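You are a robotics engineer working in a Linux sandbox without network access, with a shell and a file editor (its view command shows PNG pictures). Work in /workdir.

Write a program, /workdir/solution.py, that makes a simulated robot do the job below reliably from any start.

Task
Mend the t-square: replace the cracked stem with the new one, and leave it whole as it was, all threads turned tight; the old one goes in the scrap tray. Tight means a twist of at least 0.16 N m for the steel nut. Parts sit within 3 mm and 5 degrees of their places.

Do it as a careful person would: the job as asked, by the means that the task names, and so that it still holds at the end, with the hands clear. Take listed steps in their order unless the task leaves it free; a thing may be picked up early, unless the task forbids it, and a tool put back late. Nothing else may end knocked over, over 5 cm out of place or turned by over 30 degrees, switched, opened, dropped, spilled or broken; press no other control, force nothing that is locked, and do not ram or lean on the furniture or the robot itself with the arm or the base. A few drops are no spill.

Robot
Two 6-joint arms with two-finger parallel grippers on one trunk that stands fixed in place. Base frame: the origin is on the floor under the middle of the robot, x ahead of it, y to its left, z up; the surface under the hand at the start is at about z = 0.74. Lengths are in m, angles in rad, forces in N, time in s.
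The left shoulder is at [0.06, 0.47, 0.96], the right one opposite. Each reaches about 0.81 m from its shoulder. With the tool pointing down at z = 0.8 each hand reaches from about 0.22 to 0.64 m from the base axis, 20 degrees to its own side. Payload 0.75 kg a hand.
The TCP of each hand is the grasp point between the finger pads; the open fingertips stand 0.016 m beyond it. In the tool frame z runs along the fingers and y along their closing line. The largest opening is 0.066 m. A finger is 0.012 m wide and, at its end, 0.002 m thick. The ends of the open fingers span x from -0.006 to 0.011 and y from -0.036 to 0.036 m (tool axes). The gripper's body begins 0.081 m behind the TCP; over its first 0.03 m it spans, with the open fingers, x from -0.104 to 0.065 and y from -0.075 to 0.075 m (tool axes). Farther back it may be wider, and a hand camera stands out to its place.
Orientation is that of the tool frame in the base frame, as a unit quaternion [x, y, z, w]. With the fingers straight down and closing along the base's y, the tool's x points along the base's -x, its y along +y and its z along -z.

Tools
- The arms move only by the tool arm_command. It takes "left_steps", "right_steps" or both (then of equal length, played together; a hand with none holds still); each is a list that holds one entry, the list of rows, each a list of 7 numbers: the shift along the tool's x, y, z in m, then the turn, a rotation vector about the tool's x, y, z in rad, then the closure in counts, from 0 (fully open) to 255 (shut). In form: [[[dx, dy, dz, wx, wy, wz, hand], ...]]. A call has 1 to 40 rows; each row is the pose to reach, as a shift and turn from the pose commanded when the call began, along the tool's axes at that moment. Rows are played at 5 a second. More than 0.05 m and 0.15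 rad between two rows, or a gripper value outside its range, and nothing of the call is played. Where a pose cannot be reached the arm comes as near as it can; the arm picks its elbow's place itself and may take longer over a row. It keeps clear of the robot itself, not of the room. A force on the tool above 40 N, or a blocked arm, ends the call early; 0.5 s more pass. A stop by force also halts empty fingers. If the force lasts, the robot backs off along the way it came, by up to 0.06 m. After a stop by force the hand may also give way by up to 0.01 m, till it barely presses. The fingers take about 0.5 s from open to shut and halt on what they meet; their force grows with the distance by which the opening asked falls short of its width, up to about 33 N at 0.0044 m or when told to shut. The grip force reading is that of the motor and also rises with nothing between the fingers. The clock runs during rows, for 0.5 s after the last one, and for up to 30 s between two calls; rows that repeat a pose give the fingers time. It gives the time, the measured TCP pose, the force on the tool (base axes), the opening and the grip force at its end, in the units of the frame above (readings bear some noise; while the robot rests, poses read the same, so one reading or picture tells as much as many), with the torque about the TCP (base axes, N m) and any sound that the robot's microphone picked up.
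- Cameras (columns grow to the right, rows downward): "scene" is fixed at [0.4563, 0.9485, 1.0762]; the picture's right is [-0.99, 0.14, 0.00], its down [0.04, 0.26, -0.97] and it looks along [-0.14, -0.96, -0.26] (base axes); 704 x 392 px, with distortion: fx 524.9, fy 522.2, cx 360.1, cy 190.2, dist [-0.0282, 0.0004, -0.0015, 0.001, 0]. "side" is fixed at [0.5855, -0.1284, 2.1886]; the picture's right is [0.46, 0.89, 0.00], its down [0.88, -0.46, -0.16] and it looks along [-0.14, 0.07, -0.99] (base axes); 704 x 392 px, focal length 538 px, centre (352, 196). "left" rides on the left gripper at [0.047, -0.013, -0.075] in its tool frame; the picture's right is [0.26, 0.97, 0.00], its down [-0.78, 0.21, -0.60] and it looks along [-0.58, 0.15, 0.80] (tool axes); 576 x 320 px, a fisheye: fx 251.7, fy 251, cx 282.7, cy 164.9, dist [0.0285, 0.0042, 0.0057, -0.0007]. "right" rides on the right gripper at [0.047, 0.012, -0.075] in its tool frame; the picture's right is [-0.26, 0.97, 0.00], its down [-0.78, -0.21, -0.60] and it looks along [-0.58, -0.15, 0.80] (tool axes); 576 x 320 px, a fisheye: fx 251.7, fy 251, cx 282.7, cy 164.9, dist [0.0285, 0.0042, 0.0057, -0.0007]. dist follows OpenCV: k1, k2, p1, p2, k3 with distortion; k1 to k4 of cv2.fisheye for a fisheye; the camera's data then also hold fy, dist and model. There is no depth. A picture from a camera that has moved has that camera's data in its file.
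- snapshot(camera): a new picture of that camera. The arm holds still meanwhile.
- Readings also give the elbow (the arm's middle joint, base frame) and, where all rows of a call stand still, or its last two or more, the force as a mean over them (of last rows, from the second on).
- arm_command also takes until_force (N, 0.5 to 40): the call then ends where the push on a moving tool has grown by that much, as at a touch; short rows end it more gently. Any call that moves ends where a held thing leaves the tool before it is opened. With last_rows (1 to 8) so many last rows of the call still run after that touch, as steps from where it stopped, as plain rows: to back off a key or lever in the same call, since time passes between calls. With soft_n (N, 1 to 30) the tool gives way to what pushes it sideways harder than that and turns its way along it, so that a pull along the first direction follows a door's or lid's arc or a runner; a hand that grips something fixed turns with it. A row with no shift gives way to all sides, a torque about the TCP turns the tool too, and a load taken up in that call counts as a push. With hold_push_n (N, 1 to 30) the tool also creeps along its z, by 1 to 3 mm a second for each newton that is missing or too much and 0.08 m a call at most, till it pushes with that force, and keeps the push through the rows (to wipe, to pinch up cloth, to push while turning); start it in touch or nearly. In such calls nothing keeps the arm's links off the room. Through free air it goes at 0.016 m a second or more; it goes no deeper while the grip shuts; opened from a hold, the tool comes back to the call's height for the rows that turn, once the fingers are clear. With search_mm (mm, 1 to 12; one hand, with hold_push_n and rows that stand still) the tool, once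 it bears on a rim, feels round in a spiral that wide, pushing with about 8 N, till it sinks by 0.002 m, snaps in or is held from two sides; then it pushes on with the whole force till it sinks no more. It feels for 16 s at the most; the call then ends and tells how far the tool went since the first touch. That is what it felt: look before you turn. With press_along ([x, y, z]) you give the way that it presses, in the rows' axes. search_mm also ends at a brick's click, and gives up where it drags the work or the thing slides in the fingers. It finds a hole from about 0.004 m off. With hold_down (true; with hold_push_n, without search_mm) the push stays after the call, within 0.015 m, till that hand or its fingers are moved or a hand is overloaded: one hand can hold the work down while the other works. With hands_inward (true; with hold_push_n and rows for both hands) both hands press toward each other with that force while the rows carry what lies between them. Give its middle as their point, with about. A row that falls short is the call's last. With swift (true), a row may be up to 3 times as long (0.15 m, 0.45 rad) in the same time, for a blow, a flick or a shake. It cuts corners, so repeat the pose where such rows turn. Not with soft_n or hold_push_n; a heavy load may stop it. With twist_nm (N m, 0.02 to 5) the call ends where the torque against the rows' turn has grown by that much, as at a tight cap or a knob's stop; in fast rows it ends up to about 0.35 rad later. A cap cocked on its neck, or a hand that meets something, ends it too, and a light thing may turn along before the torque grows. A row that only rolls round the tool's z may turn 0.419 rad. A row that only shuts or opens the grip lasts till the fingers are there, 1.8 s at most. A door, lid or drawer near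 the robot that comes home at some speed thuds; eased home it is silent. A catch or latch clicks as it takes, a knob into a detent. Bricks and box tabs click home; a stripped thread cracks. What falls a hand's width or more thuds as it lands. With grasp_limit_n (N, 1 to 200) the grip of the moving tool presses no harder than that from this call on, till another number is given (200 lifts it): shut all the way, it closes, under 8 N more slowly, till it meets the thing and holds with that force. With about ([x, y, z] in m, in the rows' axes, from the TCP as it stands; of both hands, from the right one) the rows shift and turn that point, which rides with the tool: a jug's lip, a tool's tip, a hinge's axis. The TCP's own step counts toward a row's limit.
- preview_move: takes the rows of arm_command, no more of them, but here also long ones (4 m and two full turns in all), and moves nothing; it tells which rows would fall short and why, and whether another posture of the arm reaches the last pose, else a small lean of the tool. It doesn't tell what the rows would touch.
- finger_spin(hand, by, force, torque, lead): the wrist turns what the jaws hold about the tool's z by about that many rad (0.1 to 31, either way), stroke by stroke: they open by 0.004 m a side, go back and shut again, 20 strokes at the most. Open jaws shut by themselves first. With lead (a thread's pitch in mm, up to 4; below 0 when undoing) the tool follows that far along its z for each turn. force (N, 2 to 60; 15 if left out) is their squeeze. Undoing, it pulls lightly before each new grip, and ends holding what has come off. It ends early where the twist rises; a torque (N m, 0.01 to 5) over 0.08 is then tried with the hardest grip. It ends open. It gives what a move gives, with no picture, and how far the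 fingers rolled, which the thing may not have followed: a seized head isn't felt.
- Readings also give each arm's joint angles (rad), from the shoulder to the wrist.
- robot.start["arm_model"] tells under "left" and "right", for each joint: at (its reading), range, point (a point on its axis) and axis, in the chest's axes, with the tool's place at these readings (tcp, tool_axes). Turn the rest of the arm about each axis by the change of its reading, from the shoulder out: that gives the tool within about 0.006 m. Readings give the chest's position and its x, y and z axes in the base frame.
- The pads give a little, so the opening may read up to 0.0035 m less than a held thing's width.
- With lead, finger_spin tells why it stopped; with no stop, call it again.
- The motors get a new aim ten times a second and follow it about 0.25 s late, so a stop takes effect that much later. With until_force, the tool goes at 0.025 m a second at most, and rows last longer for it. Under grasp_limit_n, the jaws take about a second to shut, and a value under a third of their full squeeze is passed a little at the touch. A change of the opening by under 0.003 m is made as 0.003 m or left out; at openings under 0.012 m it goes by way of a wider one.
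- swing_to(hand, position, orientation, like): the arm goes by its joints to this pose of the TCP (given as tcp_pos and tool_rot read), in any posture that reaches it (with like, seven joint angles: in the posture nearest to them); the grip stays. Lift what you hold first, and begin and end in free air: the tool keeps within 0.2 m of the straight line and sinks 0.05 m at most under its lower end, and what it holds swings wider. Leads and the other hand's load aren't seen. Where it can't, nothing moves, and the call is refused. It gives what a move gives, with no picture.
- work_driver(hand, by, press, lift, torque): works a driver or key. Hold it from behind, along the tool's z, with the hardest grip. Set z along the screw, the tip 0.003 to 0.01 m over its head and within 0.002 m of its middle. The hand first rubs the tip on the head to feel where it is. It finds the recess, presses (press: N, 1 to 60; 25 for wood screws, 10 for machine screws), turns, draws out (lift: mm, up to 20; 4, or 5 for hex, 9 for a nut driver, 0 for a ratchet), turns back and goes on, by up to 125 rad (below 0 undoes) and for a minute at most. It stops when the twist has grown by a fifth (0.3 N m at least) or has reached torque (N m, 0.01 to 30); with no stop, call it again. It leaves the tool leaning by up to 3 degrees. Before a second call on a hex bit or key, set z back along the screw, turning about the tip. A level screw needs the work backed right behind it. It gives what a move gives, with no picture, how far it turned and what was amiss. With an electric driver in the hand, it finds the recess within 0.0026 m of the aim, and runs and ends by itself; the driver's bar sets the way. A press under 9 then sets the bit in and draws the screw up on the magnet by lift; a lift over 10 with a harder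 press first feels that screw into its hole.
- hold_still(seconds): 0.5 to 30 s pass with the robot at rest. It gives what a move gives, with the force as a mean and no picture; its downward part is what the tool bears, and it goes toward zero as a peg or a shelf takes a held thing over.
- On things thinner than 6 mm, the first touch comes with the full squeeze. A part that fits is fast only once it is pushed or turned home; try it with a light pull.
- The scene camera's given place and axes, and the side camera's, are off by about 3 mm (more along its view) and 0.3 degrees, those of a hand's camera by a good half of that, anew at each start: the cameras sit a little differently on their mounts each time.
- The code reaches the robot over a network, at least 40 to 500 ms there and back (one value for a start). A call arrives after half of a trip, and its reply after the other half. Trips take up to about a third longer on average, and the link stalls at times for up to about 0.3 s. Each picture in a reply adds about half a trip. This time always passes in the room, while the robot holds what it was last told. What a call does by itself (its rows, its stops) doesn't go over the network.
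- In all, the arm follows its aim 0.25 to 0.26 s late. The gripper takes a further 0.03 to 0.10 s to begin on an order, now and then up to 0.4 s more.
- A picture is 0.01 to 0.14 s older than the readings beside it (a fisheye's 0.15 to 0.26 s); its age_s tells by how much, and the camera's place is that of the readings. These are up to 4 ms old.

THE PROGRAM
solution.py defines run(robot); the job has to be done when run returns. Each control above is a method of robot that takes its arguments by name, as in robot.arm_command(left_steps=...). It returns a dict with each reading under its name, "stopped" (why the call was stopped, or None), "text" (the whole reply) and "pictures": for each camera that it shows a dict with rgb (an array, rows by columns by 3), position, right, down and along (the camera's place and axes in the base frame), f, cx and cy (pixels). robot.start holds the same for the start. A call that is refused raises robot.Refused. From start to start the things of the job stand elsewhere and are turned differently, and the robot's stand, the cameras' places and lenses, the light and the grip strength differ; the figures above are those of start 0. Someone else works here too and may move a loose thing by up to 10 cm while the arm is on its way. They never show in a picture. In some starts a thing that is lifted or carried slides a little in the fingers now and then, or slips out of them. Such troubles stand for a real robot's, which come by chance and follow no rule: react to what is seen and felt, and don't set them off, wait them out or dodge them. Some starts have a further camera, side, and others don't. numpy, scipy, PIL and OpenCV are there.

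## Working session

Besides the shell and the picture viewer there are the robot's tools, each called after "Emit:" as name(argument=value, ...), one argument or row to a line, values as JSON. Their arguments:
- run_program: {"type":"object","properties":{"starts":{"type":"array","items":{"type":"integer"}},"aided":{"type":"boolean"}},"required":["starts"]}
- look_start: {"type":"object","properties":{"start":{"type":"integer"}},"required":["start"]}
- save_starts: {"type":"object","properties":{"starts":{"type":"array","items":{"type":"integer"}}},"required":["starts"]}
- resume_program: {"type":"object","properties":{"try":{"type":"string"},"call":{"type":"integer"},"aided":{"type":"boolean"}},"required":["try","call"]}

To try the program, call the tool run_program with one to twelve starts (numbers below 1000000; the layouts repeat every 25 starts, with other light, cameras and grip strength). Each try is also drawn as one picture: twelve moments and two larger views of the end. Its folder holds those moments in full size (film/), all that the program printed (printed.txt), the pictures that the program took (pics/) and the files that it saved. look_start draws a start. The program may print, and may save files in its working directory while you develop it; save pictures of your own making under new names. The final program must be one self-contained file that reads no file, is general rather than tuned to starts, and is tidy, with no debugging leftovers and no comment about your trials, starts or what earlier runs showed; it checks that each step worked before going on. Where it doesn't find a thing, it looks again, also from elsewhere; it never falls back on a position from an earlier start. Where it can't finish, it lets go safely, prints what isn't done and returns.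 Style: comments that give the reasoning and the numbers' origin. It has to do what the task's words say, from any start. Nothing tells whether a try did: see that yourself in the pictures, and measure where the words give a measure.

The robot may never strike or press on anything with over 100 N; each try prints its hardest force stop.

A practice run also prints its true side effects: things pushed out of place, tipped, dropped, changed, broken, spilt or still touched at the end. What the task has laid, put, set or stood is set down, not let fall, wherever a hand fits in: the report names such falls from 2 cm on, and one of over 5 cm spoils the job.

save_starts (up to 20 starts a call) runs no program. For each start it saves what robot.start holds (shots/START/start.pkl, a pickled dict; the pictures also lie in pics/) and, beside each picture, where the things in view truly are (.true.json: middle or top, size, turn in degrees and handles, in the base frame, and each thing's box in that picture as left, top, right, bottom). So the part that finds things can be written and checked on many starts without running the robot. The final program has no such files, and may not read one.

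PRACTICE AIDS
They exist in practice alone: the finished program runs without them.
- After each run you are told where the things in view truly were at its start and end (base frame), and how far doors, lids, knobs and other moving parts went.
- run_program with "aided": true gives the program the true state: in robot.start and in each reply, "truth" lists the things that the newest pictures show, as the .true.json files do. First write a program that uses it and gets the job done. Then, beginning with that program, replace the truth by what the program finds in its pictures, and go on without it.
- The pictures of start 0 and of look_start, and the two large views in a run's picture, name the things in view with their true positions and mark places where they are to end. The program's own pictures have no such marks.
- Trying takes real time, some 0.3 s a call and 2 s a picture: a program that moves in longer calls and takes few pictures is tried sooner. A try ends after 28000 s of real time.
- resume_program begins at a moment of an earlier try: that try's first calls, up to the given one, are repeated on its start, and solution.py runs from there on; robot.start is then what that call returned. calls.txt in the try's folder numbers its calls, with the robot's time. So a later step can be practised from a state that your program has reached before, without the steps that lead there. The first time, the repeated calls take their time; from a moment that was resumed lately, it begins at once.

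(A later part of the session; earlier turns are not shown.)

```bash
cd /workdir && cat parts/60_eyes.py
```

```text
# ---------------------------------------------------------------- the parts, and looking at them

class Part:
    """A part of the t-square. `place` is its pose on its holder: a Thing, an Arm or the mat (None)."""

    def __init__(self, name, shape, width, holder, place, home=None):
        self.name, self.shape, self.width = name, shape, width
        self.holder, self.place = holder, place
        self.home = place if home is None else home  # its pose on the jig in the whole t-square
        self.sure = True  # its place is so well known that it helps to find its holder
        self.on_studs = home is None
        self.lost = False
        self.askew = False  # it was found after a fall, and may not lie level

    @property
    def known(self):
        return not self.lost and (not isinstance(self.holder, Thing) or self.holder.known)


def leeway(shift, angle, about=(0, 0, 0)):
    """Covariance of a pose in its own axes, from mm and degrees about one of its points."""
    A = carry_over(pose(about))
    return A @ spread(np.array(shift) * MM, np.array(angle) * DEG) @ A.T


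class Bench:
    """What is known of the work, and the hand cameras that keep it up to date."""

    FOUND = 0.5  # share of the expected edges that must show; wrong places stay under about 0.4

    def __init__(self, robot):
        self.robot = robot
        self.left, self.right = Arm(robot, "left"), Arm(robot, "right")
        self.map = Map([self.left, self.right])
        self.jig = self.map.add("setting jig", JIG)
        self.tray = self.map.add("scrap tray", TRAY)
        self.board = self.map.add("spare stem board", BOARD)
        self.things = [self.jig, self.tray, self.board]
        self.old = Part("cracked stem", STEM, STEM_WIDTH, self.jig, pose(UP * STEM_SEAT))
        self.new = Part("new stem", STEM, STEM_WIDTH, self.board, pose(UP * BOARD_SEAT), self.old.home)
        self.strip = Part("clamp strip", STRIP, STRIP_WIDTH, self.jig, pose(UP * STRIP_SEAT))
        self.nuts = [Part(name, NUT, NUT_WIDTH, self.jig, pose((0, y, NUT_SEAT)))
                     for name, y in (("first nut", -STUD_Y), ("second nut", STUD_Y))]
        self.parts = [self.old, self.new, self.strip] + self.nuts

    def where(self, item):
        if item is None:
            return pose()
        if isinstance(item, Arm):
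            return item.tool
        if isinstance(item, Part):
            return self.where(item.holder) @ item.place
        return self.map.pose(item)

    def hand_to(self, part, holder):
        """The part stays where it is, but moves with another holder from now on."""
        part.place = inverse(self.where(holder)) @ self.where(part)
        part.holder, part.sure, part.on_studs = holder, False, False

    def held_by(self, arm):
        return [part for part in self.parts if part.holder is arm]

    def height_at(self, points, without=()):
        """How high over the mat things stand at these places, and whether tray or board is there."""
        eye = np.r_[points[:, :2].mean(0), MAT + 100]
        rays = unit(np.c_[points[:, :2], np.full(len(points), MAT)] - eye)
        height, taken = np.zeros(len(points)), np.zeros(len(points), bool)
        for item in self.things + self.parts:
            if item.known and item not in [*without, *self.held_by(self.left), *self.held_by(self.right)]:
                depth = item.shape.hit(pose(-eye) @ self.where(item), rays)[0]
                height = np.maximum(height, 100 + depth * rays[:, 2])
                taken |= np.isfinite(depth) & (item in (self.tray, self.board))
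        return height, taken

    # ---- pictures

    def snap(self, arm):
        view = View(self.robot.snapshot(camera=arm.side)["pictures"][arm.side])
        self.map.drift(arm)
        if arm.mount is None:
            # The camera sits some mm off its given place; the fingers' outline shows how.
            arm.mount = inverse(view.pose) @ arm.read
            found = fit(lambda T: finger_edges(view, T, arm.opening), arm.mount, spread(2 * MM, 0.12 * DEG))
            note("mount", found.support, inverse(found.T)[:3, 3] * 1e3)  # DEV
            if found.support > self.FOUND:
                arm.mount = found.T
        view.arm, view.hidden = arm, finger_mask(view, arm.mount, arm.opening)
        return view

    @staticmethod
    def camera(view):
        """From base axes to those of a picture's camera."""
        return view.arm.mount @ inverse(view.arm.tool)

    def match(self, view, shape, T, covariance, without):
        """Fits a shape (pose and covariance in camera axes) among all else that lies about."""
        others = [(item.shape, self.camera(view) @ self.where(item))
                  for item in self.things + self.parts if item not in without and item.known]
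        return fit(lambda T: visible_edges(view, shape, T, others, view.hidden), T, covariance)

    def loaded(self, thing):
        """A thing's shape together with the parts on it, and those parts."""
        riders = [part for part in self.parts if part.holder is thing and part.sure]
        return Group([(thing.shape, pose())] + [(part.shape, part.place) for part in riders]), riders

    def measure(self, view, thing):
        shape, riders = self.loaded(thing)
        T, _, covariance = self.map.expect(view.arm, thing)
        return self.match(view, shape, T, covariance, [thing] + riders)

    def look(self, view, thing):
        """Corrects the map by a picture of a thing. False if it is not there, None if out of view."""
        found = self.measure(view, thing)
        b = inverse(self.where(thing)) @ view.arm.tool  # DEV
        if found.support > self.FOUND and found.count >= 25:
            self.map.correct(view.arm, thing, found)
        a = inverse(self.where(thing)) @ view.arm.tool  # DEV
        note("look", thing.name, "%.2f %d/%d" % (found.support, found.count, found.expected), gap(b, a)[:3] * 1e3, gap(b, a)[3:] / DEG, "off", view.arm.offset / DEG); keep(view, thing.name, found)  # DEV
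        if found.support > self.FOUND and found.count >= 25:
            return True
        return False if found.expected >= 50 else None

    def see(self, view, part, covariance, widen=(1, 3)):
        """Corrects a part's place by a picture; `covariance` is its leeway in its own axes."""
        T = self.camera(view) @ self.where(part)
        A, found = carry_over(T), Fit(T)
        for scale in widen:
            wider = self.match(view, part.shape, T, scale**2 * A @ covariance @ A.T, [part])
            # A wider search has more chances to fit by luck, so it has to be clearly better.
            if wider.support > found.support + 0.1:
                found = wider
            if found.support > 0.7:
                break
        d = step_of(inverse(T) @ found.T); note("see", part.name, "%.2f %d" % (found.support, found.count), d[:3] * 1e3, d[3:] / DEG, scale); keep(view, part.name, found)  # DEV
        if found.support > self.FOUND:
            part.place = part.place @ inverse(T) @ found.T
        return found.support > self.FOUND

    def candidates(self, view, shape, height, by_colour, count):
        """Likely poses of a shape anywhere in the picture, but for what the hand hides."""
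        pixels = np.stack(np.meshgrid(np.arange(view.width), np.arange(view.height)), -1).reshape(-1, 2)
        view.blocked = view.hidden.copy()
        for part in self.held_by(view.arm):
            depth = part.shape.hit(view.arm.mount @ part.place, view.rays(pixels))[0]
            view.blocked += np.isfinite(depth).reshape(view.hidden.shape)
        return likely_poses(view, self.camera(view), shape, MAT + height, by_colour, count)

    def spot_thing(self, view, thing):
        """Searches a whole picture for a thing and puts it on the map."""
        best, before = (0, None, None, None), (self.map.state.copy(), self.map.covariance.copy())
        for T in self.candidates(view, self.loaded(thing)[0], 0.018, True, 4):
            self.map.sighted(view.arm, thing, T)
            found = self.measure(view, thing)
            note("spot", thing.name, T[:2, 3], "%.0f" % (yaw_of(T) / DEG), "%.2f %d" % (found.support, found.count))  # DEV
            if found.support > self.FOUND and found.count >= 60 and found.count * found.support > best[0]:
                best = found.count * found.support, found, self.map.state, self.map.covariance
            self.map.state, self.map.covariance = before[0].copy(), before[1].copy()
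        if best[0]:
            _, found, self.map.state, self.map.covariance = best
            self.map.correct(view.arm, thing, found)
            thing.known = True
            keep(view, thing.name, found)  # DEV
        return thing.known
```

```bash
cd /workdir && cat parts/70_job.py
```

```text
# ---------------------------------------------------------------- the job

def stem_grip(along, lean, facing):
    """The tool across the stem's shank, `along` mm from its holes, leaning toward the tail."""
    # Where the finger crosses the stem's middle, 4.5 mm of it are still below: 2 past the underside.
    return (pose((along * MM, 0, STEM_HEIGHT / 2), turn((0, lean, 0)) @ downward(facing))
            @ pose((-3 * MM, 0, 5.5 * MM - TIP)))


class Job(Bench):
    CLEAR = 0.09  # with the TCP this high over the mat, the fingertips pass over everything
    STROKE = 5.8  # the last joint's range is 6.1 rad
    TURNS = 6  # a nut rises 6 mm on its 1 mm thread before it is free

    # ---- getting about

    def travel(self, arm, T):
        """To a pose by way of the clear height."""
        now, level = arm.tool, max(MAT + self.CLEAR, T[2, 3])
        if np.linalg.norm(now[:2, 3] - T[:2, 3]) < 0.008 and abs(wrap(heading(now) - heading(T))) < 0.2:
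            return arm.go(T, speed=0.06)
        ways = [raised(now, level - now[2, 3])] if now[2, 3] < level - 0.005 else []
        return arm.go(*ways, raised(T, level - T[2, 3]), T)

    def check(self, arm, thing):
        """Takes a picture and makes sure of a thing's place by it."""
        view = self.snap(arm)
        if not self.look(view, thing):
            raise GiveUp(f"the {thing.name} is not where it was")
        return view

    # ---- taking and setting down

    def take(self, arm, part, grip):
        """Shuts the fingers on a part; `grip()` gives the tool's pose for that."""
        for _ in range(3):
            self.travel(arm, raised(grip(), 0.035))
            arm.jaws(part.width + 0.015)
            part.sure = False
            view = self.check(arm, part.holder) if part.holder else self.snap(arm)
            if not self.see(view, part, leeway((3, 3, 0.5), (0.3, 0.3, 2))):
                raise GiveUp(f"the {part.name} is not where it was")
            arm.go(grip(), speed=0.04)
            arm.settle(grip())
            rep(arm, "at " + part.name, self.where(part))  # DEV
            arm.jaws(0)
            if self.holds(arm, part):
                self.hand_to(part, arm)
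                return
            arm.jaws(part.width + 0.015)
        raise GiveUp(f"the fingers did not get hold of the {part.name}")

    @staticmethod
    def holds(arm, part):
        # The pads give, so the opening reads up to 3.5 mm less than the width.
        return -3.5 * MM < arm.opening - part.width < 1.5 * MM

    def see_held(self, view, part, slip=1.0):
        """Where a held part is in the fingers: it can slide and swivel between the pads."""
        pads = inverse(part.place)
        A = carry_over(pads @ pose(UP * 0.012))
        free = spread(np.array([1.5, 0.5, 1.5]) * slip * MM, np.array([1, 3, 0.7]) * slip * DEG)
        if not self.see(view, part, A @ free @ A.T):
            raise GiveUp(f"the {part.name} is lost")

    def height_at(self, points):
        """How high over the mat things stand at these places."""
        eye = np.r_[points.mean(0), MAT + 100]
        rays = unit(np.c_[points, np.full(len(points), MAT)] - eye)
        depth = np.min([item.shape.hit(pose(-eye) @ self.where(item), rays)[0]
                        for item in self.things + self.parts if not isinstance(getattr(item, "holder", None), Arm)], 0)
        return np.where(np.isinf(depth), 0, 100 + depth * rays[:, 2])

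    def free_place(self, arm, part):
        """The nearest pose at which the held part can lie flat with room for the fingers."""
        jig = self.where(self.jig)
        # Jig, tray and board all stand on the table, and so does whatever lies between them.
        corners = np.vstack([apply(self.where(thing), thing.shape.points) for thing in self.things])
        table = cv2.convexHull(corners[:, :2].astype(np.float32))
        rim = part.shape.points[::4] * [1, 1, 0]
        around = np.array([(np.cos(a), np.sin(a), 0) for a in np.arange(8) * np.pi / 4])
        spots = [flat_pose(x, y, 0, yaw) for x in np.arange(-0.2, 0.25, 0.01) for y in np.arange(-0.25, 0.25, 0.0125)
                 for yaw in ((0, np.pi / 2, -np.pi / 2) if part is self.strip else (0,))]
        for spot in sorted(spots, key=lambda T: np.linalg.norm(T[:3, 3] - part.home[:3, 3]) + 0.002 * abs(yaw_of(T))):
            T = jig @ spot
            base = self.height_at(apply(T, (rim[:, None] + 0.006 * around).reshape(-1, 3))[:, :2])
            if np.ptp(base) > MM or base[0] > PLATE_TOP + MM:
                continue
            room = apply(T, np.vstack([(rim[:, None] + r * around).reshape(-1, 3) for r in (0.014, 0.024)]))[:, :2]
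            if (self.height_at(room) > base[0] + MM).any():
                continue
            if base[0] < MM and min(cv2.pointPolygonTest(table, tuple(map(float, p)), True) for p in room) < 0:
                continue
            T = raised(T, base[0])
            if part is not self.strip:
                T = self.level(part, T[:3, 3])
            if arm.reaches(T @ inverse(part.place), 0.012):
                return T
        raise GiveUp(f"there is no free place for the {part.name}")

    def level(self, part, position):
        """A level pose at a position, turned as the part is now."""
        return flat_pose(*position, yaw_of(self.where(part)))

    def set_aside(self, arm, part):
        T = self.free_place(arm, part)
        holder = self.jig if T[2, 3] > MAT + MM else None
        spot = inverse(self.where(holder)) @ T
        at = lambda gap: raised(self.where(holder) @ spot, gap) @ inverse(part.place)
        arm.go(at(self.where(part)[2, 3] - T[2, 3]), at(0.012))
        view = self.check(arm, self.jig)
        self.see_held(view, part)
        arm.go(at(-1.0 * MM), speed=0.02)
        for _ in range(3):
            if self.where(part)[2, 3] < T[2, 3] + 1.0 * MM:
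                break
            arm.go(at(-1.5 * MM), speed=0.02, free=False)
        rep(arm, "set down", T)  # DEV
        arm.jaws(part.width + 0.012)
        self.hand_to(part, holder)
        part.place = flat_pose(*part.place[:2, 3], spot[2, 3], yaw_of(part.place))
        arm.go(raised(arm.tool, 0.035), speed=0.08)
        part.sure = self.see(self.check(arm, self.jig), part, leeway((2, 2, 0.1), (0.1, 0.1, 2)))

    def draw_off(self, arm, part):
        """Lifts the held part straight up until it is clear of the studs."""
        rise = MAT + STUD_TOP + 9 * MM - self.where(part)[2, 3]
        arm.go(raised(arm.tool, rise), speed=0.03)
        self.see_held(self.check(arm, self.jig), part)

    def put_on(self, arm, part, seat):
        """Threads the held part's holes over the studs and lowers it to a height."""
        def at(height):
            T = self.where(self.jig) @ pose(np.r_[part.home[:2, 3], height])
            return (self.level(part, T[:3, 3]) if part in self.nuts else T) @ inverse(part.place)

        def sunk():
            self.see_held(self.check(arm, self.jig), part)
            S = inverse(self.where(self.jig) @ pose(np.r_[part.home[:2, 3], STUD_TOP])) @ self.where(part); note("   over studs", S[:3, 3] * 1e3, turn_of(S[:3, :3]) / DEG, arm.reply["left_force"])  # DEV
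            return MAT + STUD_TOP - self.where(part)[2, 3]

        now = self.where(part)[2, 3] - MAT
        arm.go(*[raised(arm.tool, STUD_TOP + 0.012 - now)] * int(now < STUD_TOP + 0.009), at(STUD_TOP + 0.012))
        for _ in range(10):
            sunk()
            arm.go(at(STUD_TOP + 4.5 * MM), speed=0.03)
            arm.settle(at(STUD_TOP + 4.5 * MM), height=2.2 * MM, point=part.place[:3, 3])
            sunk()
            arm.feel_down(at(STUD_TOP), part.place[:3, 3], 4 * MM)
            depth = sunk()
            if depth < 2 * MM:
                arm.feel_down(at(STUD_TOP - depth), part.place[:3, 3], 3.5 * MM, stir=1.6 * MM)
                depth = sunk()
            if 0.8 * MM < depth < 2 * MM:
                arm.feel_down(at(STUD_TOP - depth), part.place[:3, 3], 3 * MM)
                depth = sunk()
            if depth > 2 * MM:
                break
            arm.go(raised(arm.tool, 0.01), speed=0.04)
        else:
            raise GiveUp(f"the {part.name} did not go over the studs")
        for _ in range(6):
            height = self.where(part)[2, 3] - MAT
            if height < seat + 1.0 * MM:
                break
            arm.go(at(max(seat - 1.0 * MM, height - 8 * MM)), speed=0.025, free=False)
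            rep(arm, "lowering", self.where(self.jig))  # DEV
        sunk()
        arm.jaws(part.width + 0.012)
        part.holder, part.place, part.sure = self.jig, pose(np.r_[part.home[:2, 3], seat]), False

    # ---- the nuts

    def over_nut(self, arm, nut, facing=None):
        """The tool upright on a nut's axis, the fingertips 3.5 mm over its underside."""
        T = self.where(nut)
        return pose(T[:3, 3] + UP * (TIP + 3.5 * MM), downward(heading(arm.tool) if facing is None else facing))

    def go_to_nut(self, arm, nut, start):
        grip = lambda: self.over_nut(arm, nut)
        self.travel(arm, raised(grip(), 0.025))
        arm.jaws(NUT_WIDTH + 0.012)
        arm.wind(start)
        self.check(arm, self.jig)
        arm.go(grip(), speed=0.04)

    def grip_nut(self, arm, nut):
        arm.settle(self.over_nut(arm, nut), height=2 * MM)
        arm.jaws(0)
        if not self.holds(arm, nut):
            raise GiveUp(f"the fingers did not get hold of the {nut.name}")

    def regrip_nut(self, arm, nut, start):
        arm.jaws(NUT_WIDTH + 0.012)
        arm.wind(start)
        self.map.loosen(self.jig, 0.7 * MM, 0.3 * DEG)
        self.check(arm, self.jig)
        self.grip_nut(arm, nut)

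    def unscrew(self, nut):
        arm = self.left
        self.go_to_nut(arm, nut, self.STROKE / 2)
        nut.sure = False
        self.grip_nut(arm, nut)
        for stroke in range(7):
            if stroke:
                self.regrip_nut(arm, nut, self.STROKE / 2)
            arm.roll(-self.STROKE)
            nut.place = raised(nut.home, min(self.TURNS, (stroke + 1) * self.STROKE / (2 * np.pi)) * MM)
        self.hand_to(nut, arm)
        self.draw_off(arm, nut)
        arm.wind(0)
        self.set_aside(arm, nut)

    def screw_on(self, nut):
        arm = self.left
        self.take(arm, nut, lambda: self.over_nut(arm, nut))
        self.put_on(arm, nut, NUT_SEAT + self.TURNS * MM)
        turned, start = 0.0, -self.STROKE / 2
        for _ in range(14):
            self.regrip_nut(arm, nut, start)
            free = arm.roll(self.STROKE, rate=0.4 if turned < self.TURNS - 1 else 0.2, twist_nm=0.1)
            turned += (arm.rolled - start) / (2 * np.pi)
            nut.place = raised(nut.home, max(0, self.TURNS - turned) * MM)
            rep(arm, "stroke %.2f" % turned, self.where(self.jig)); note(tr("steel nut"))  # DEV
            if not free and arm.rolled < self.STROKE / 2 - 0.7 and self.tighten(arm):
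                break
        else:
            raise GiveUp(f"the {nut.name} did not come tight")
        arm.jaws(NUT_WIDTH + 0.012)
        arm.go(raised(arm.tool, 0.03))
        nut.place, nut.sure = nut.home, True

    @staticmethod
    def tighten(arm):
        """Turns a seated nut on in small steps; True if it took more than the 0.16 N m asked for.

        The reading holds about 0.04 N m of the wrist's own friction and 0.025 of noise, so the
        mean of two has to reach 0.28. If the pads slip first, 0.23 still leaves a margin.
        """
        twists, best = [0.0], 0.0
        for _ in range(13):
            arm.roll(0.05)
            twists.append(arm.reply[arm.side + "_ft_torque"][2])
            best = max(best, np.mean(twists[-2:]))
            if best > 0.28:
                break
        note("tighten", twists, tr("steel nut"))  # DEV
        return best > 0.23

    # ---- strip and stems

    def strip_grip(self, arm):
        """Across the strip's middle, the fingertips 2.5 mm over its underside."""
        ways = [self.where(self.strip) @ pose(UP * (TIP + 2.5 * MM), downward(s * np.pi / 2)) for s in (1, -1)]
        return min(ways, key=lambda T: abs(wrap(heading(T) - arm.bearing(T))))

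    def remove_strip(self):
        self.take(self.left, self.strip, lambda: self.strip_grip(self.left))
        self.draw_off(self.left, self.strip)
        self.set_aside(self.left, self.strip)

    def fit_strip(self):
        arm, strip = self.left, self.strip
        self.take(arm, strip, lambda: self.strip_grip(arm))
        self.put_on(arm, strip, STRIP_SEAT)
        arm.go(raised(arm.tool, 0.035), speed=0.08)
        self.see(self.check(arm, self.jig), strip, leeway((0.5, 0.5, 3), (3, 1, 0.5)))
        strip.place, strip.sure = strip.home, True

    def head_grip(self):
        """The left hand's hold near a stem's holes, leaning as far as it must to reach the seat."""
        for lean in (8, 13, 18, 23):
            grip = stem_grip(49, -lean * DEG, 0)
            if self.left.reaches(self.where(self.jig) @ self.old.home @ grip, 0.012):
                break
        return grip

    def scrap_old_stem(self):
        arm, stem = self.left, self.old
        grip = self.head_grip()
        self.take(arm, stem, lambda: self.where(stem) @ grip)
        self.draw_off(arm, stem)
        way = 0 if np.cos(yaw_of(self.where(self.tray))) > 0 else np.pi
        at = lambda height: (self.where(self.tray) @ flat_pose(0, 0, height, way) @ pose((-0.134, 0, 0))
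                             @ inverse(stem.place))
        arm.go(at(0.062), at(0.042))
        self.map.loosen(self.tray, 8 * MM, 2 * DEG)
        self.see_held(self.check(arm, self.tray), stem)
        arm.go(at(0.016), speed=0.05)
        self.see_held(self.check(arm, self.tray), stem)
        arm.go(at(0.010), speed=0.02)
        rep(arm, "in tray"); note(tr("cracked stem"))  # DEV
        arm.jaws(STEM_WIDTH + 0.01)
        self.hand_to(stem, self.tray)
        stem.place = flat_pose(*stem.place[:2, 3], 4 * MM, yaw_of(stem.place))
        arm.go(raised(arm.tool, 0.07))
        self.see(self.check(arm, self.tray), stem, leeway((3, 3, 0.5), (0.3, 0.3, 2)))

    def fetch_new_stem(self):
        left, right, stem = self.left, self.right, self.new
        tail, head = stem_grip(252, 20 * DEG, np.pi), self.head_grip()
        meeting = flat_pose(0.42, 0.15, MAT + 0.07, -np.pi / 2)
        self.travel(left, pose((0, 0.08, 0.08)) @ meeting @ head)
        left.jaws(OPENING)
        self.take(right, stem, lambda: self.where(stem) @ tail)
        right.go(raised(right.tool, 0.05), speed=0.06)
        self.see_held(self.snap(right), stem)
        right.go(self.level(stem, np.r_[self.where(stem)[:2, 3], meeting[2, 3]]) @ inverse(stem.place),
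                 meeting @ inverse(stem.place))
        self.see_held(self.snap(right), stem)
        for height, shift, angle in ((0.05, 8, 3), (0.02, 2, 1), (0, 1, 1)):
            T = raised(self.where(stem) @ head, height)
            left.go(T, speed=0.08 if height else 0.04)
            if not height:
                left.settle(T)
            if not self.see(self.snap(left), stem, leeway(shift, angle, (0.08, 0, 0))):
                raise GiveUp("the left hand does not see the new stem")
        left.jaws(0)
        if not self.holds(left, stem):
            raise GiveUp("the left hand did not get hold of the new stem")
        self.hand_to(stem, left)
        right.jaws(OPENING)
        right.go(raised(right.tool, 0.04), pose((0.35, -0.3, MAT + 0.2), right.tool[:3, :3]))

    def fit_new_stem(self):
        arm, stem = self.left, self.new
        self.put_on(arm, stem, STEM_SEAT)
        arm.go(raised(arm.tool, 0.045), speed=0.08)
        self.see(self.check(arm, self.jig), stem, leeway((0.5, 0.5, 3), (2, 1, 0.5)))
        stem.place, stem.sure = stem.home, True
```

```bash
cd /workdir && cat harness.py aided.py build.sh res.py dev.py show.py t_spot.py
```

```text
# ======== development harness (not part of the final program)
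import pickle,io,base64,zlib
LOG=[]
class Spy:
    def __init__(s,robot,n=0): s.r=robot; s.start=robot.start; s.Refused=robot.Refused; s.n=n; s.last=robot.start; s.seen=robot.start.get('truth',[])
    def __getattr__(s,name):
        def call(**kw):
            r=getattr(s.r,name)(**kw); s.n+=1; s.last=r
            if r.get('truth'): s.seen=r['truth']
            for l in extra(r):
                if l and not l.startswith(QUIET): note('TEXT',name,l[:200])
            LOG.append((s.n,name,kw,r)); return r
        return call
SPY=None
QUIET=('taken',)
def tr(*names):
    return [(t['name'][:9],t['centre'],t['yaw'],t['tilt']) for t in SPY.seen if t['name'] in names and 'centre' in t]
def extra(r):
    return [l for l in r['text'].split('\n') if not any(l.startswith(k) for k in ('left_','right_','chest','time','left joints','right joints'))]
def note(*a): print(f'[{SPY.n}]',*a,file=open('notes.txt','a'))
def rep(arm,tag,frame=None):
    r=arm.reply; T=arm.tool if frame is None else inverse(frame)@arm.tool
    note(f'{tag} t={r["time"]} tcp',np.round(T[:3,3]*1e3,1),'tilt',np.round(T[:2,2]/DEG,1),'j6 %.2f'%arm.q[5],'w',arm.opening,'F',r.get(arm.side+'_mean force',r[arm.side+'_force']),'Mz',r[arm.side+'_ft_torque'][2],'g',r[arm.side+'_grasp_force'],r['stopped'] or '',extra(r) or '')
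class P(pickle.Pickler):
    def persistent_id(s,o):
        if o is SPY: return 'SPY'
        if isinstance(o,type) and globals().get(o.__name__) is o and o.__module__==P.__module__: return o.__name__
        if isinstance(o,Shape):
            for k,v in globals().items():
                if v is o: return k
class U(pickle.Unpickler):
    def persistent_load(s,k): return globals()[k]
def checkpoint(job,name):
    b=io.BytesIO(); P(b,protocol=2).dump((SPY.n,job)); open(f'cp_{name}.pkl','wb').write(b.getvalue()); note('checkpoint',name)
KEEP=[]
def keep(V,name,f):
    KEEP.append((SPY.n,name,V.rgb.astype(np.uint8) if not KEEP or KEEP[-1][0]!=SPY.n else KEEP[-1][2],{k:v for k,v in V.__dict__.items() if k not in('rgb','log','arm','hidden')},V.arm.mount,V.arm.opening,f.T,(f.edges.pixels,f.found) if f.count else None))
RESUME=None
def run(robot):
    global SPY
    np.set_printoptions(precision=2,suppress=True,linewidth=200)
    SPY=Spy(robot)
    try:
        if RESUME:
            SPY.n,job=U(io.BytesIO(zlib.decompress(base64.b64decode(RESUME)))).load()
        else: job=Job(SPY)
        main(job)
    except Exception as e:
        import traceback; note(traceback.format_exc()); print('FAILED',SPY.n,repr(e))
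    finally: pickle.dump([(n,a,k,{x:y for x,y in r.items() if x!='pictures'}) for n,a,k,r in LOG],open('log.pkl','wb')); pickle.dump(KEEP,open('keep.pkl','wb'))
def survey(s):
    th={t['name']:t for t in SPY.start['truth'] if 'centre' in t}
    L,R,W=s.left,s.right,s.map
    c=th['clamp strip']; W.put(s.jig,flat_pose(*c['centre'][:2],MAT,c['yaw']*DEG),5*MM,1*DEG)
    c=th['scrap tray']; W.put(s.tray,flat_pose(*c['centre'][:2],MAT,c['yaw']*DEG),5*MM,1*DEG)
    c=th['new stem']; W.put(s.board,flat_pose(*c['centre'][:2],MAT,c['yaw']*DEG)@pose((-.134,0,0)),5*MM,1*DEG)
    R.go(s.where(s.board)@pose((.2,0,.2),downward(np.pi))); R.measure_play(); s.check(R,s.board)
    L.go(s.where(s.jig)@pose((.03,-.04,.2),downward(0.5))); L.measure_play(); v=s.check(L,s.jig); s.look(v,s.tray)
def main(s):
    steps=[('survey',lambda:survey(s)),('nut0',lambda:s.unscrew(s.nuts[0])),('nut1',lambda:s.unscrew(s.nuts[1])),('strip',s.remove_strip),('scrap',s.scrap_old_stem),
       ('fetch',s.fetch_new_stem),('stem',s.fit_new_stem),('strip2',s.fit_strip),('on0',lambda:s.screw_on(s.nuts[0])),('on1',lambda:s.screw_on(s.nuts[1]))]
    for k,(name,f) in enumerate(steps):
        if k<getattr(s,'step',0): continue
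        f(); s.step=k+1; checkpoint(s,name)
#!/bin/bash
cd /workdir; cat parts/*.py "$@" > solution.py; python3 -c "import ast;ast.parse(open('solution.py').read())"
import sys,base64,zlib,pickletools,re
d,name=sys.argv[1:3]
b=open(f'/workdir/runs/{d}/cp_{name}.pkl','rb').read()
open('/workdir/solution.py','a').write('\nRESUME=%r\n'%base64.b64encode(zlib.compress(b)).decode())
print([l for l in open(f'/workdir/runs/{d}/notes.txt') if l.strip().endswith('checkpoint '+name)])
import glob,pickle,json,sys,time
def load_parts(upto='99'):
    g=globals()
    for f in sorted(glob.glob('/workdir/parts/*.py')):
        if f.split('/')[-1][:2]<=upto: exec(compile(open(f).read(),f,'exec'),g)
load_parts()
np.set_printoptions(precision=2,suppress=True,linewidth=200)
def tool_of(r,side): return pose(r[side+'_tcp_pos'],Rotation.from_quat(r[side+'_tool_rot']).as_matrix())
def gam(rgb,g=0.6): return np.ascontiguousarray((255*(np.asarray(rgb)[...,::-1]/255.)**g).astype(np.uint8))
def tile(ims,cols):
    h=max(i.shape[0] for i in ims); w=max(i.shape[1] for i in ims)
    M=np.zeros(((len(ims)+cols-1)//cols*h,cols*w,3),np.uint8)
    for k,i in enumerate(ims): M[k//cols*h:k//cols*h+i.shape[0],k%cols*w:k%cols*w+i.shape[1]]=i
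    return M
def start_truth(s):
    th={}
    for f in glob.glob(f'/workdir/shots/{s}/pics/*.true.json'):
        for t in json.load(open(f))['things']:
            if 'centre' in t: th[t['name']]=t
    return th
def rectify(V,T,z,x0,x1,y0,y1,s=5,g=0.5,grid=10):
    X,Y=np.meshgrid(np.arange(x0,x1,1/s),np.arange(y1,y0,-1/s))
    P=np.stack([X,Y,np.full_like(X,z)],-1)*MM
    im=gam(V.sample(V.rgb,V.project(apply(T,P))),g)
    for x in range(int(np.ceil(x0/grid))*grid,x1,grid):
        for y in range(int(np.ceil(y0/grid))*grid,y1,grid):
            cv2.circle(im,(int((x-x0)*s),int((y1-y)*s)),1,(255,255,0),-1)
        if x%20==0: cv2.putText(im,str(x),(int((x-x0)*s)-8,12),0,.4,(255,0,255))
    for y in range(int(np.ceil(y0/grid))*grid,y1,grid):
        if y%20==0: cv2.putText(im,str(y),(0,int((y1-y)*s)+4),0,.4,(255,0,255))
    return im
def draw(V,fs,s=1.6):
    im=cv2.resize(gam(V.rgb),None,fx=s,fy=s,interpolation=cv2.INTER_CUBIC)
    for f in (fs if isinstance(fs,list) else [fs]):
      if f.count:
        for p,ok in zip(f.edges.pixels,f.found): cv2.circle(im,tuple(((p+.5)*s*16-8).astype(int)),14,(0,255,0) if ok else (0,0,255),-1,cv2.LINE_AA,4)
    return im
def keeps(d):
    out={}
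    for n,name,rgb,att,mount,opening,T,*e in pickle.load(open(sorted(glob.glob(f'/workdir/runs/{d}*/keep.pkl'))[0],'rb')):
        if n not in out:
            V=View.__new__(View); V.__dict__.update(att); V.rgb=rgb.astype(np.float32); V.log=np.log(cv2.GaussianBlur(V.rgb,(0,0),0.6)+6); V.fits=[]; out[n]=V
        V=out[n]; V.mount,V.opening,V.T,V.name=mount,opening,T,name; V.fits.append((name,T,e[0] if e else None))
    return out
def label(im,t): cv2.putText(im,str(t),(3,14),0,.5,(0,255,255),1); return im
def shown(V,s=1.0,g=.7):
    im=cv2.resize(gam(V.rgb,g),None,fx=s,fy=s,interpolation=cv2.INTER_CUBIC)
    for k,(name,T,e) in enumerate(V.fits):
        if e is not None:
            for p,ok in zip(*e): cv2.circle(im,tuple(((p+.5)*s*16-8).astype(int)),12,[(0,255,0),(255,255,0),(255,128,0)][k%3] if ok else (0,0,255),-1,cv2.LINE_AA,4)
    return im
def note(*a): pass
def keep(*a): pass
from dev import *
K=keeps(sys.argv[1]); s=float(sys.argv[2]); ns=[int(x) for x in sys.argv[3:]]
ns=[min(K,key=lambda k:abs(k-n)) for n in ns]
cv2.imwrite('v/a.png',tile([label(shown(K[n],s),n) for n in ns],3 if s<=1 else 2))
from dev import *
import dev
class R:
    def __init__(s,n): s.start=pickle.load(open(f'shots/{n}/start.pkl','rb'))
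    def snapshot(s,camera): return s.start
LOG=[]
dev.note=lambda *a: LOG.append(a)
def truth(s):
    th=start_truth(s%25); th.update(start_truth(s)); 
    if 'scrap tray' not in th:
        for k in (s+25,s%25+25,s%25):
            th={**start_truth(k),**th}
    out={}
    for name,key,off in (('setting jig','clamp strip',0),('scrap tray','scrap tray',0),('spare stem board','new stem',-.134)):
        if key in th: c=th[key]; out[name]=flat_pose(*c['centre'][:2],MAT,c['yaw']*DEG)@pose((off,0,0))
    return out
if __name__=='__main__':
  for s in range(int(sys.argv[1]),int(sys.argv[2])):
    b=Bench(R(s)); tr=truth(s); line=f'{s:2d}'; t0=time.time()
    for arm,things in ((b.left,(b.jig,b.tray)),(b.right,(b.board,))):
        v=b.snap(arm)
        for th in things:
            LOG.clear(); ok=b.spot_thing(v,th); sup=' '.join(a[-1].replace(' ','/') for a in LOG)
            if ok and th.name in tr:
                g=gap(tr[th.name]@pose(th.shape.points.mean(0)),b.where(th)@pose(th.shape.points.mean(0))); 
                line+=f' | {th.name[:5]} {g[0]*1e3:4.0f} {g[1]*1e3:4.0f} {wrap(g[5],np.pi if th is b.tray else 2*np.pi)/DEG:5.1f} [{sup}]'
            else: line+=f' | {th.name[:5]} {ok} [{sup}]'
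    print(line,'%.0fs'%(time.time()-t0),flush=True)
```

View /workdir/start0/pics/000_side.png

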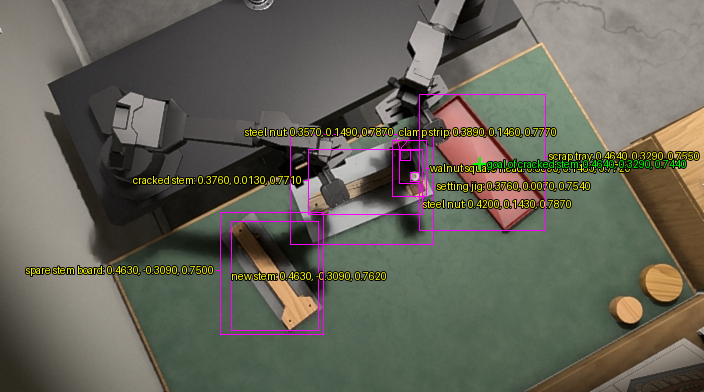

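```bash
cd /workdir && ls runs && cat lay.py reach.py && python3 - <<'E'
import json
t=json.load(open('shots/0/pics/000_scene.true.json'))
for x in t['things']: print(x)
E
ls runs/015*/ | head -30
```

```text
003_start5
004_start1
005_start1
006_start1
007_start1
008_start1
009_start1
010_start1
011_start1
012_start1
013_start1
014_start1
015_start0
015_start10
015_start11
015_start12
015_start13
015_start2
015_start3
015_start5
015_start6
015_start7
015_start8
015_start9
from dev import *
S=420
def px(p): return (int((0.55-p[1])*S*0.62*1.0),int((0.8-p[0])*S*0.62))
ims=[]
for s in range(25):
    th=start_truth(s); im=np.full((int(.6*S*.62)+6,int(1.1*S*.62),3),255,np.uint8)
    def poly(T,pts,c): cv2.polylines(im,[np.array([px(apply(T,(x*MM,y*MM,0))) for x,y in pts])],True,c,1,cv2.LINE_AA)
    P=lambda n:flat_pose(*th[n]['centre'][:2],0,th[n]['yaw']*DEG)
    rect=lambda a,b,c:[(a,-c),(b,-c),(b,c),(a,c)]
    J=P('clamp strip'); poly(J,rect(-35,315,90),(90,90,90)); st=[(-18,-46),(18,-46),(36,-22),(286,-22),(286,22),(36,22),(18,46),(-18,46)]
    poly(J,st,(0,120,200))
    if 'scrap tray' in th: poly(P('scrap tray'),rect(-185,185,70),(0,0,255))
    if 'new stem' in th: poly(P('new stem'),rect(-160,160,55),(90,90,90)); poly(P('new stem')@pose((-.134,0,0)),st,(0,120,200))
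    for y in (.47,-.47): cv2.circle(im,px((.06,y)),int(.585*S*.62),(0,160,0),1,cv2.LINE_AA)
    cv2.putText(im,str(s),(3,14),0,.5,(0,0,0)); cv2.rectangle(im,(0,0),im.shape[1::-1],(0,0,0))
    ims.append(im)
cv2.imwrite('v/lay.png',tile(ims,5))
import json,glob,pickle,numpy as np
from scipy.spatial.transform import Rotation as Rot
np.set_printoptions(precision=4,suppress=True,linewidth=200)
def truth(s):
    th={}
    for f in glob.glob(f'shots/{s}/pics/*.true.json'):
        for t in json.load(open(f))['things']:
            if 'centre' in t: th[t['name']]=t
    return th
if __name__=='__main__':
  LS=np.array([.06,.47]);RS=np.array([.06,-.47])
  for s in range(25):
    th=truth(s); H=np.array(th['clamp strip']['centre'][:2]); a=np.radians(th['clamp strip']['yaw']); u=np.array([np.cos(a),np.sin(a)]); v=np.array([-u[1],u[0]])
    n=np.linalg.norm
    print(s,'yaw',th['clamp strip']['yaw'],'nutL %.3f %.3f'%(n(H+.032*v-LS),n(H-.032*v-LS)),'stem L',' '.join('%.3f'%n(H+k*u-LS) for k in (.06,.1,.134)),'R',' '.join('%.3f'%n(H+k*u-RS) for k in (.06,.1,.134,.2)))
  for s in range(0,40,4):
    d=pickle.load(open(f'shots/{s}/start.pkl','rb'))
    for h in ('left','right'):
        p=d['pictures'][h]; R=Rot.from_quat(d[h+'_tool_rot']).as_matrix()
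        print(s,h,R.T@(p['position']-d[h+'_tcp_pos']),R.T@p['along'],R.T@p['right'],p['f'],p['fy'],p['cx'],p['cy'],p['dist'],p['rgb'].shape[:2])
{'name': 'setting jig', 'centre': [0.376, 0.007, 0.754], 'size': [0.35, 0.18, 0.028], 'yaw': -95.0, 'tilt': 0, 'foot_top_z': [0.74, 0.768], 'box': [276, 201, 390, 272]}
{'name': 'walnut square head', 'centre': [0.389, 0.146, 0.772], 'size': [0.036, 0.15, 0.037], 'yaw': -95.0, 'tilt': 0, 'foot_top_z': [0.754, 0.791], 'box': [286, 242, 380, 259]}
{'name': 'new stem', 'centre': [0.463, -0.309, 0.762], 'size': [0.304, 0.092, 0.005], 'yaw': -171.0, 'tilt': 0, 'foot_top_z': [0.76, 0.765], 'box': [221, 177, 348, 194]}
{'name': 'clamp strip', 'centre': [0.389, 0.146, 0.777], 'size': [0.024, 0.094, 0.008], 'yaw': -95.0, 'tilt': 0, 'foot_top_z': [0.773, 0.781], 'box': [304, 237, 362, 247]}
{'name': 'steel nut', 'centre': [0.357, 0.149, 0.787], 'size': [0.023, 0.023, 0.013], 'yaw': -95.0, 'tilt': 0, 'foot_top_z': [0.781, 0.794], 'box': [346, 229, 360, 241]}
{'name': 'steel nut', 'centre': [0.42, 0.143, 0.787], 'size': [0.023, 0.023, 0.013], 'yaw': -95.0, 'tilt': 0, 'foot_top_z': [0.781, 0.794], 'box': [306, 229, 321, 241]}
{'name': 'cracked stem', 'centre': [0.376, 0.013, 0.771], 'size': [0.304, 0.092, 0.005], 'yaw': -95.0, 'tilt': 0, 'foot_top_z': [0.768, 0.773], 'box': [304, 197, 362, 252]}
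{'name': 'scrap tray', 'top': [0.464, 0.329, 0.744], 'size': [0.36, 0.13], 'yaw': 10.0}
{'name': 'scrap tray', 'centre': [0.464, 0.329, 0.755], 'size': [0.37, 0.14, 0.03], 'yaw': 10.0, 'tilt': 0, 'foot_top_z': [0.74, 0.77], 'box': [127, 262, 441, 373]}
{'name': 'spare stem board', 'centre': [0.463, -0.309, 0.75], 'size': [0.32, 0.11, 0.02], 'yaw': -171.0, 'tilt': 0, 'foot_top_z': [0.74, 0.76], 'box': [218, 182, 355, 204]}
runs/015_start0/:
calls.txt
cp_nut0.pkl
cp_nut1.pkl
cp_scrap.pkl
cp_strip.pkl
cp_survey.pkl
film
film.png
keep.pkl
log.pkl
notes.txt
pics
printed.txt
solution.py

runs/015_start10/:
calls.txt
cp_fetch.pkl
cp_nut0.pkl
cp_nut1.pkl
cp_scrap.pkl
cp_stem.pkl
cp_strip.pkl
cp_survey.pkl
film
film.png
keep.pkl
log.pkl
notes.txt
```

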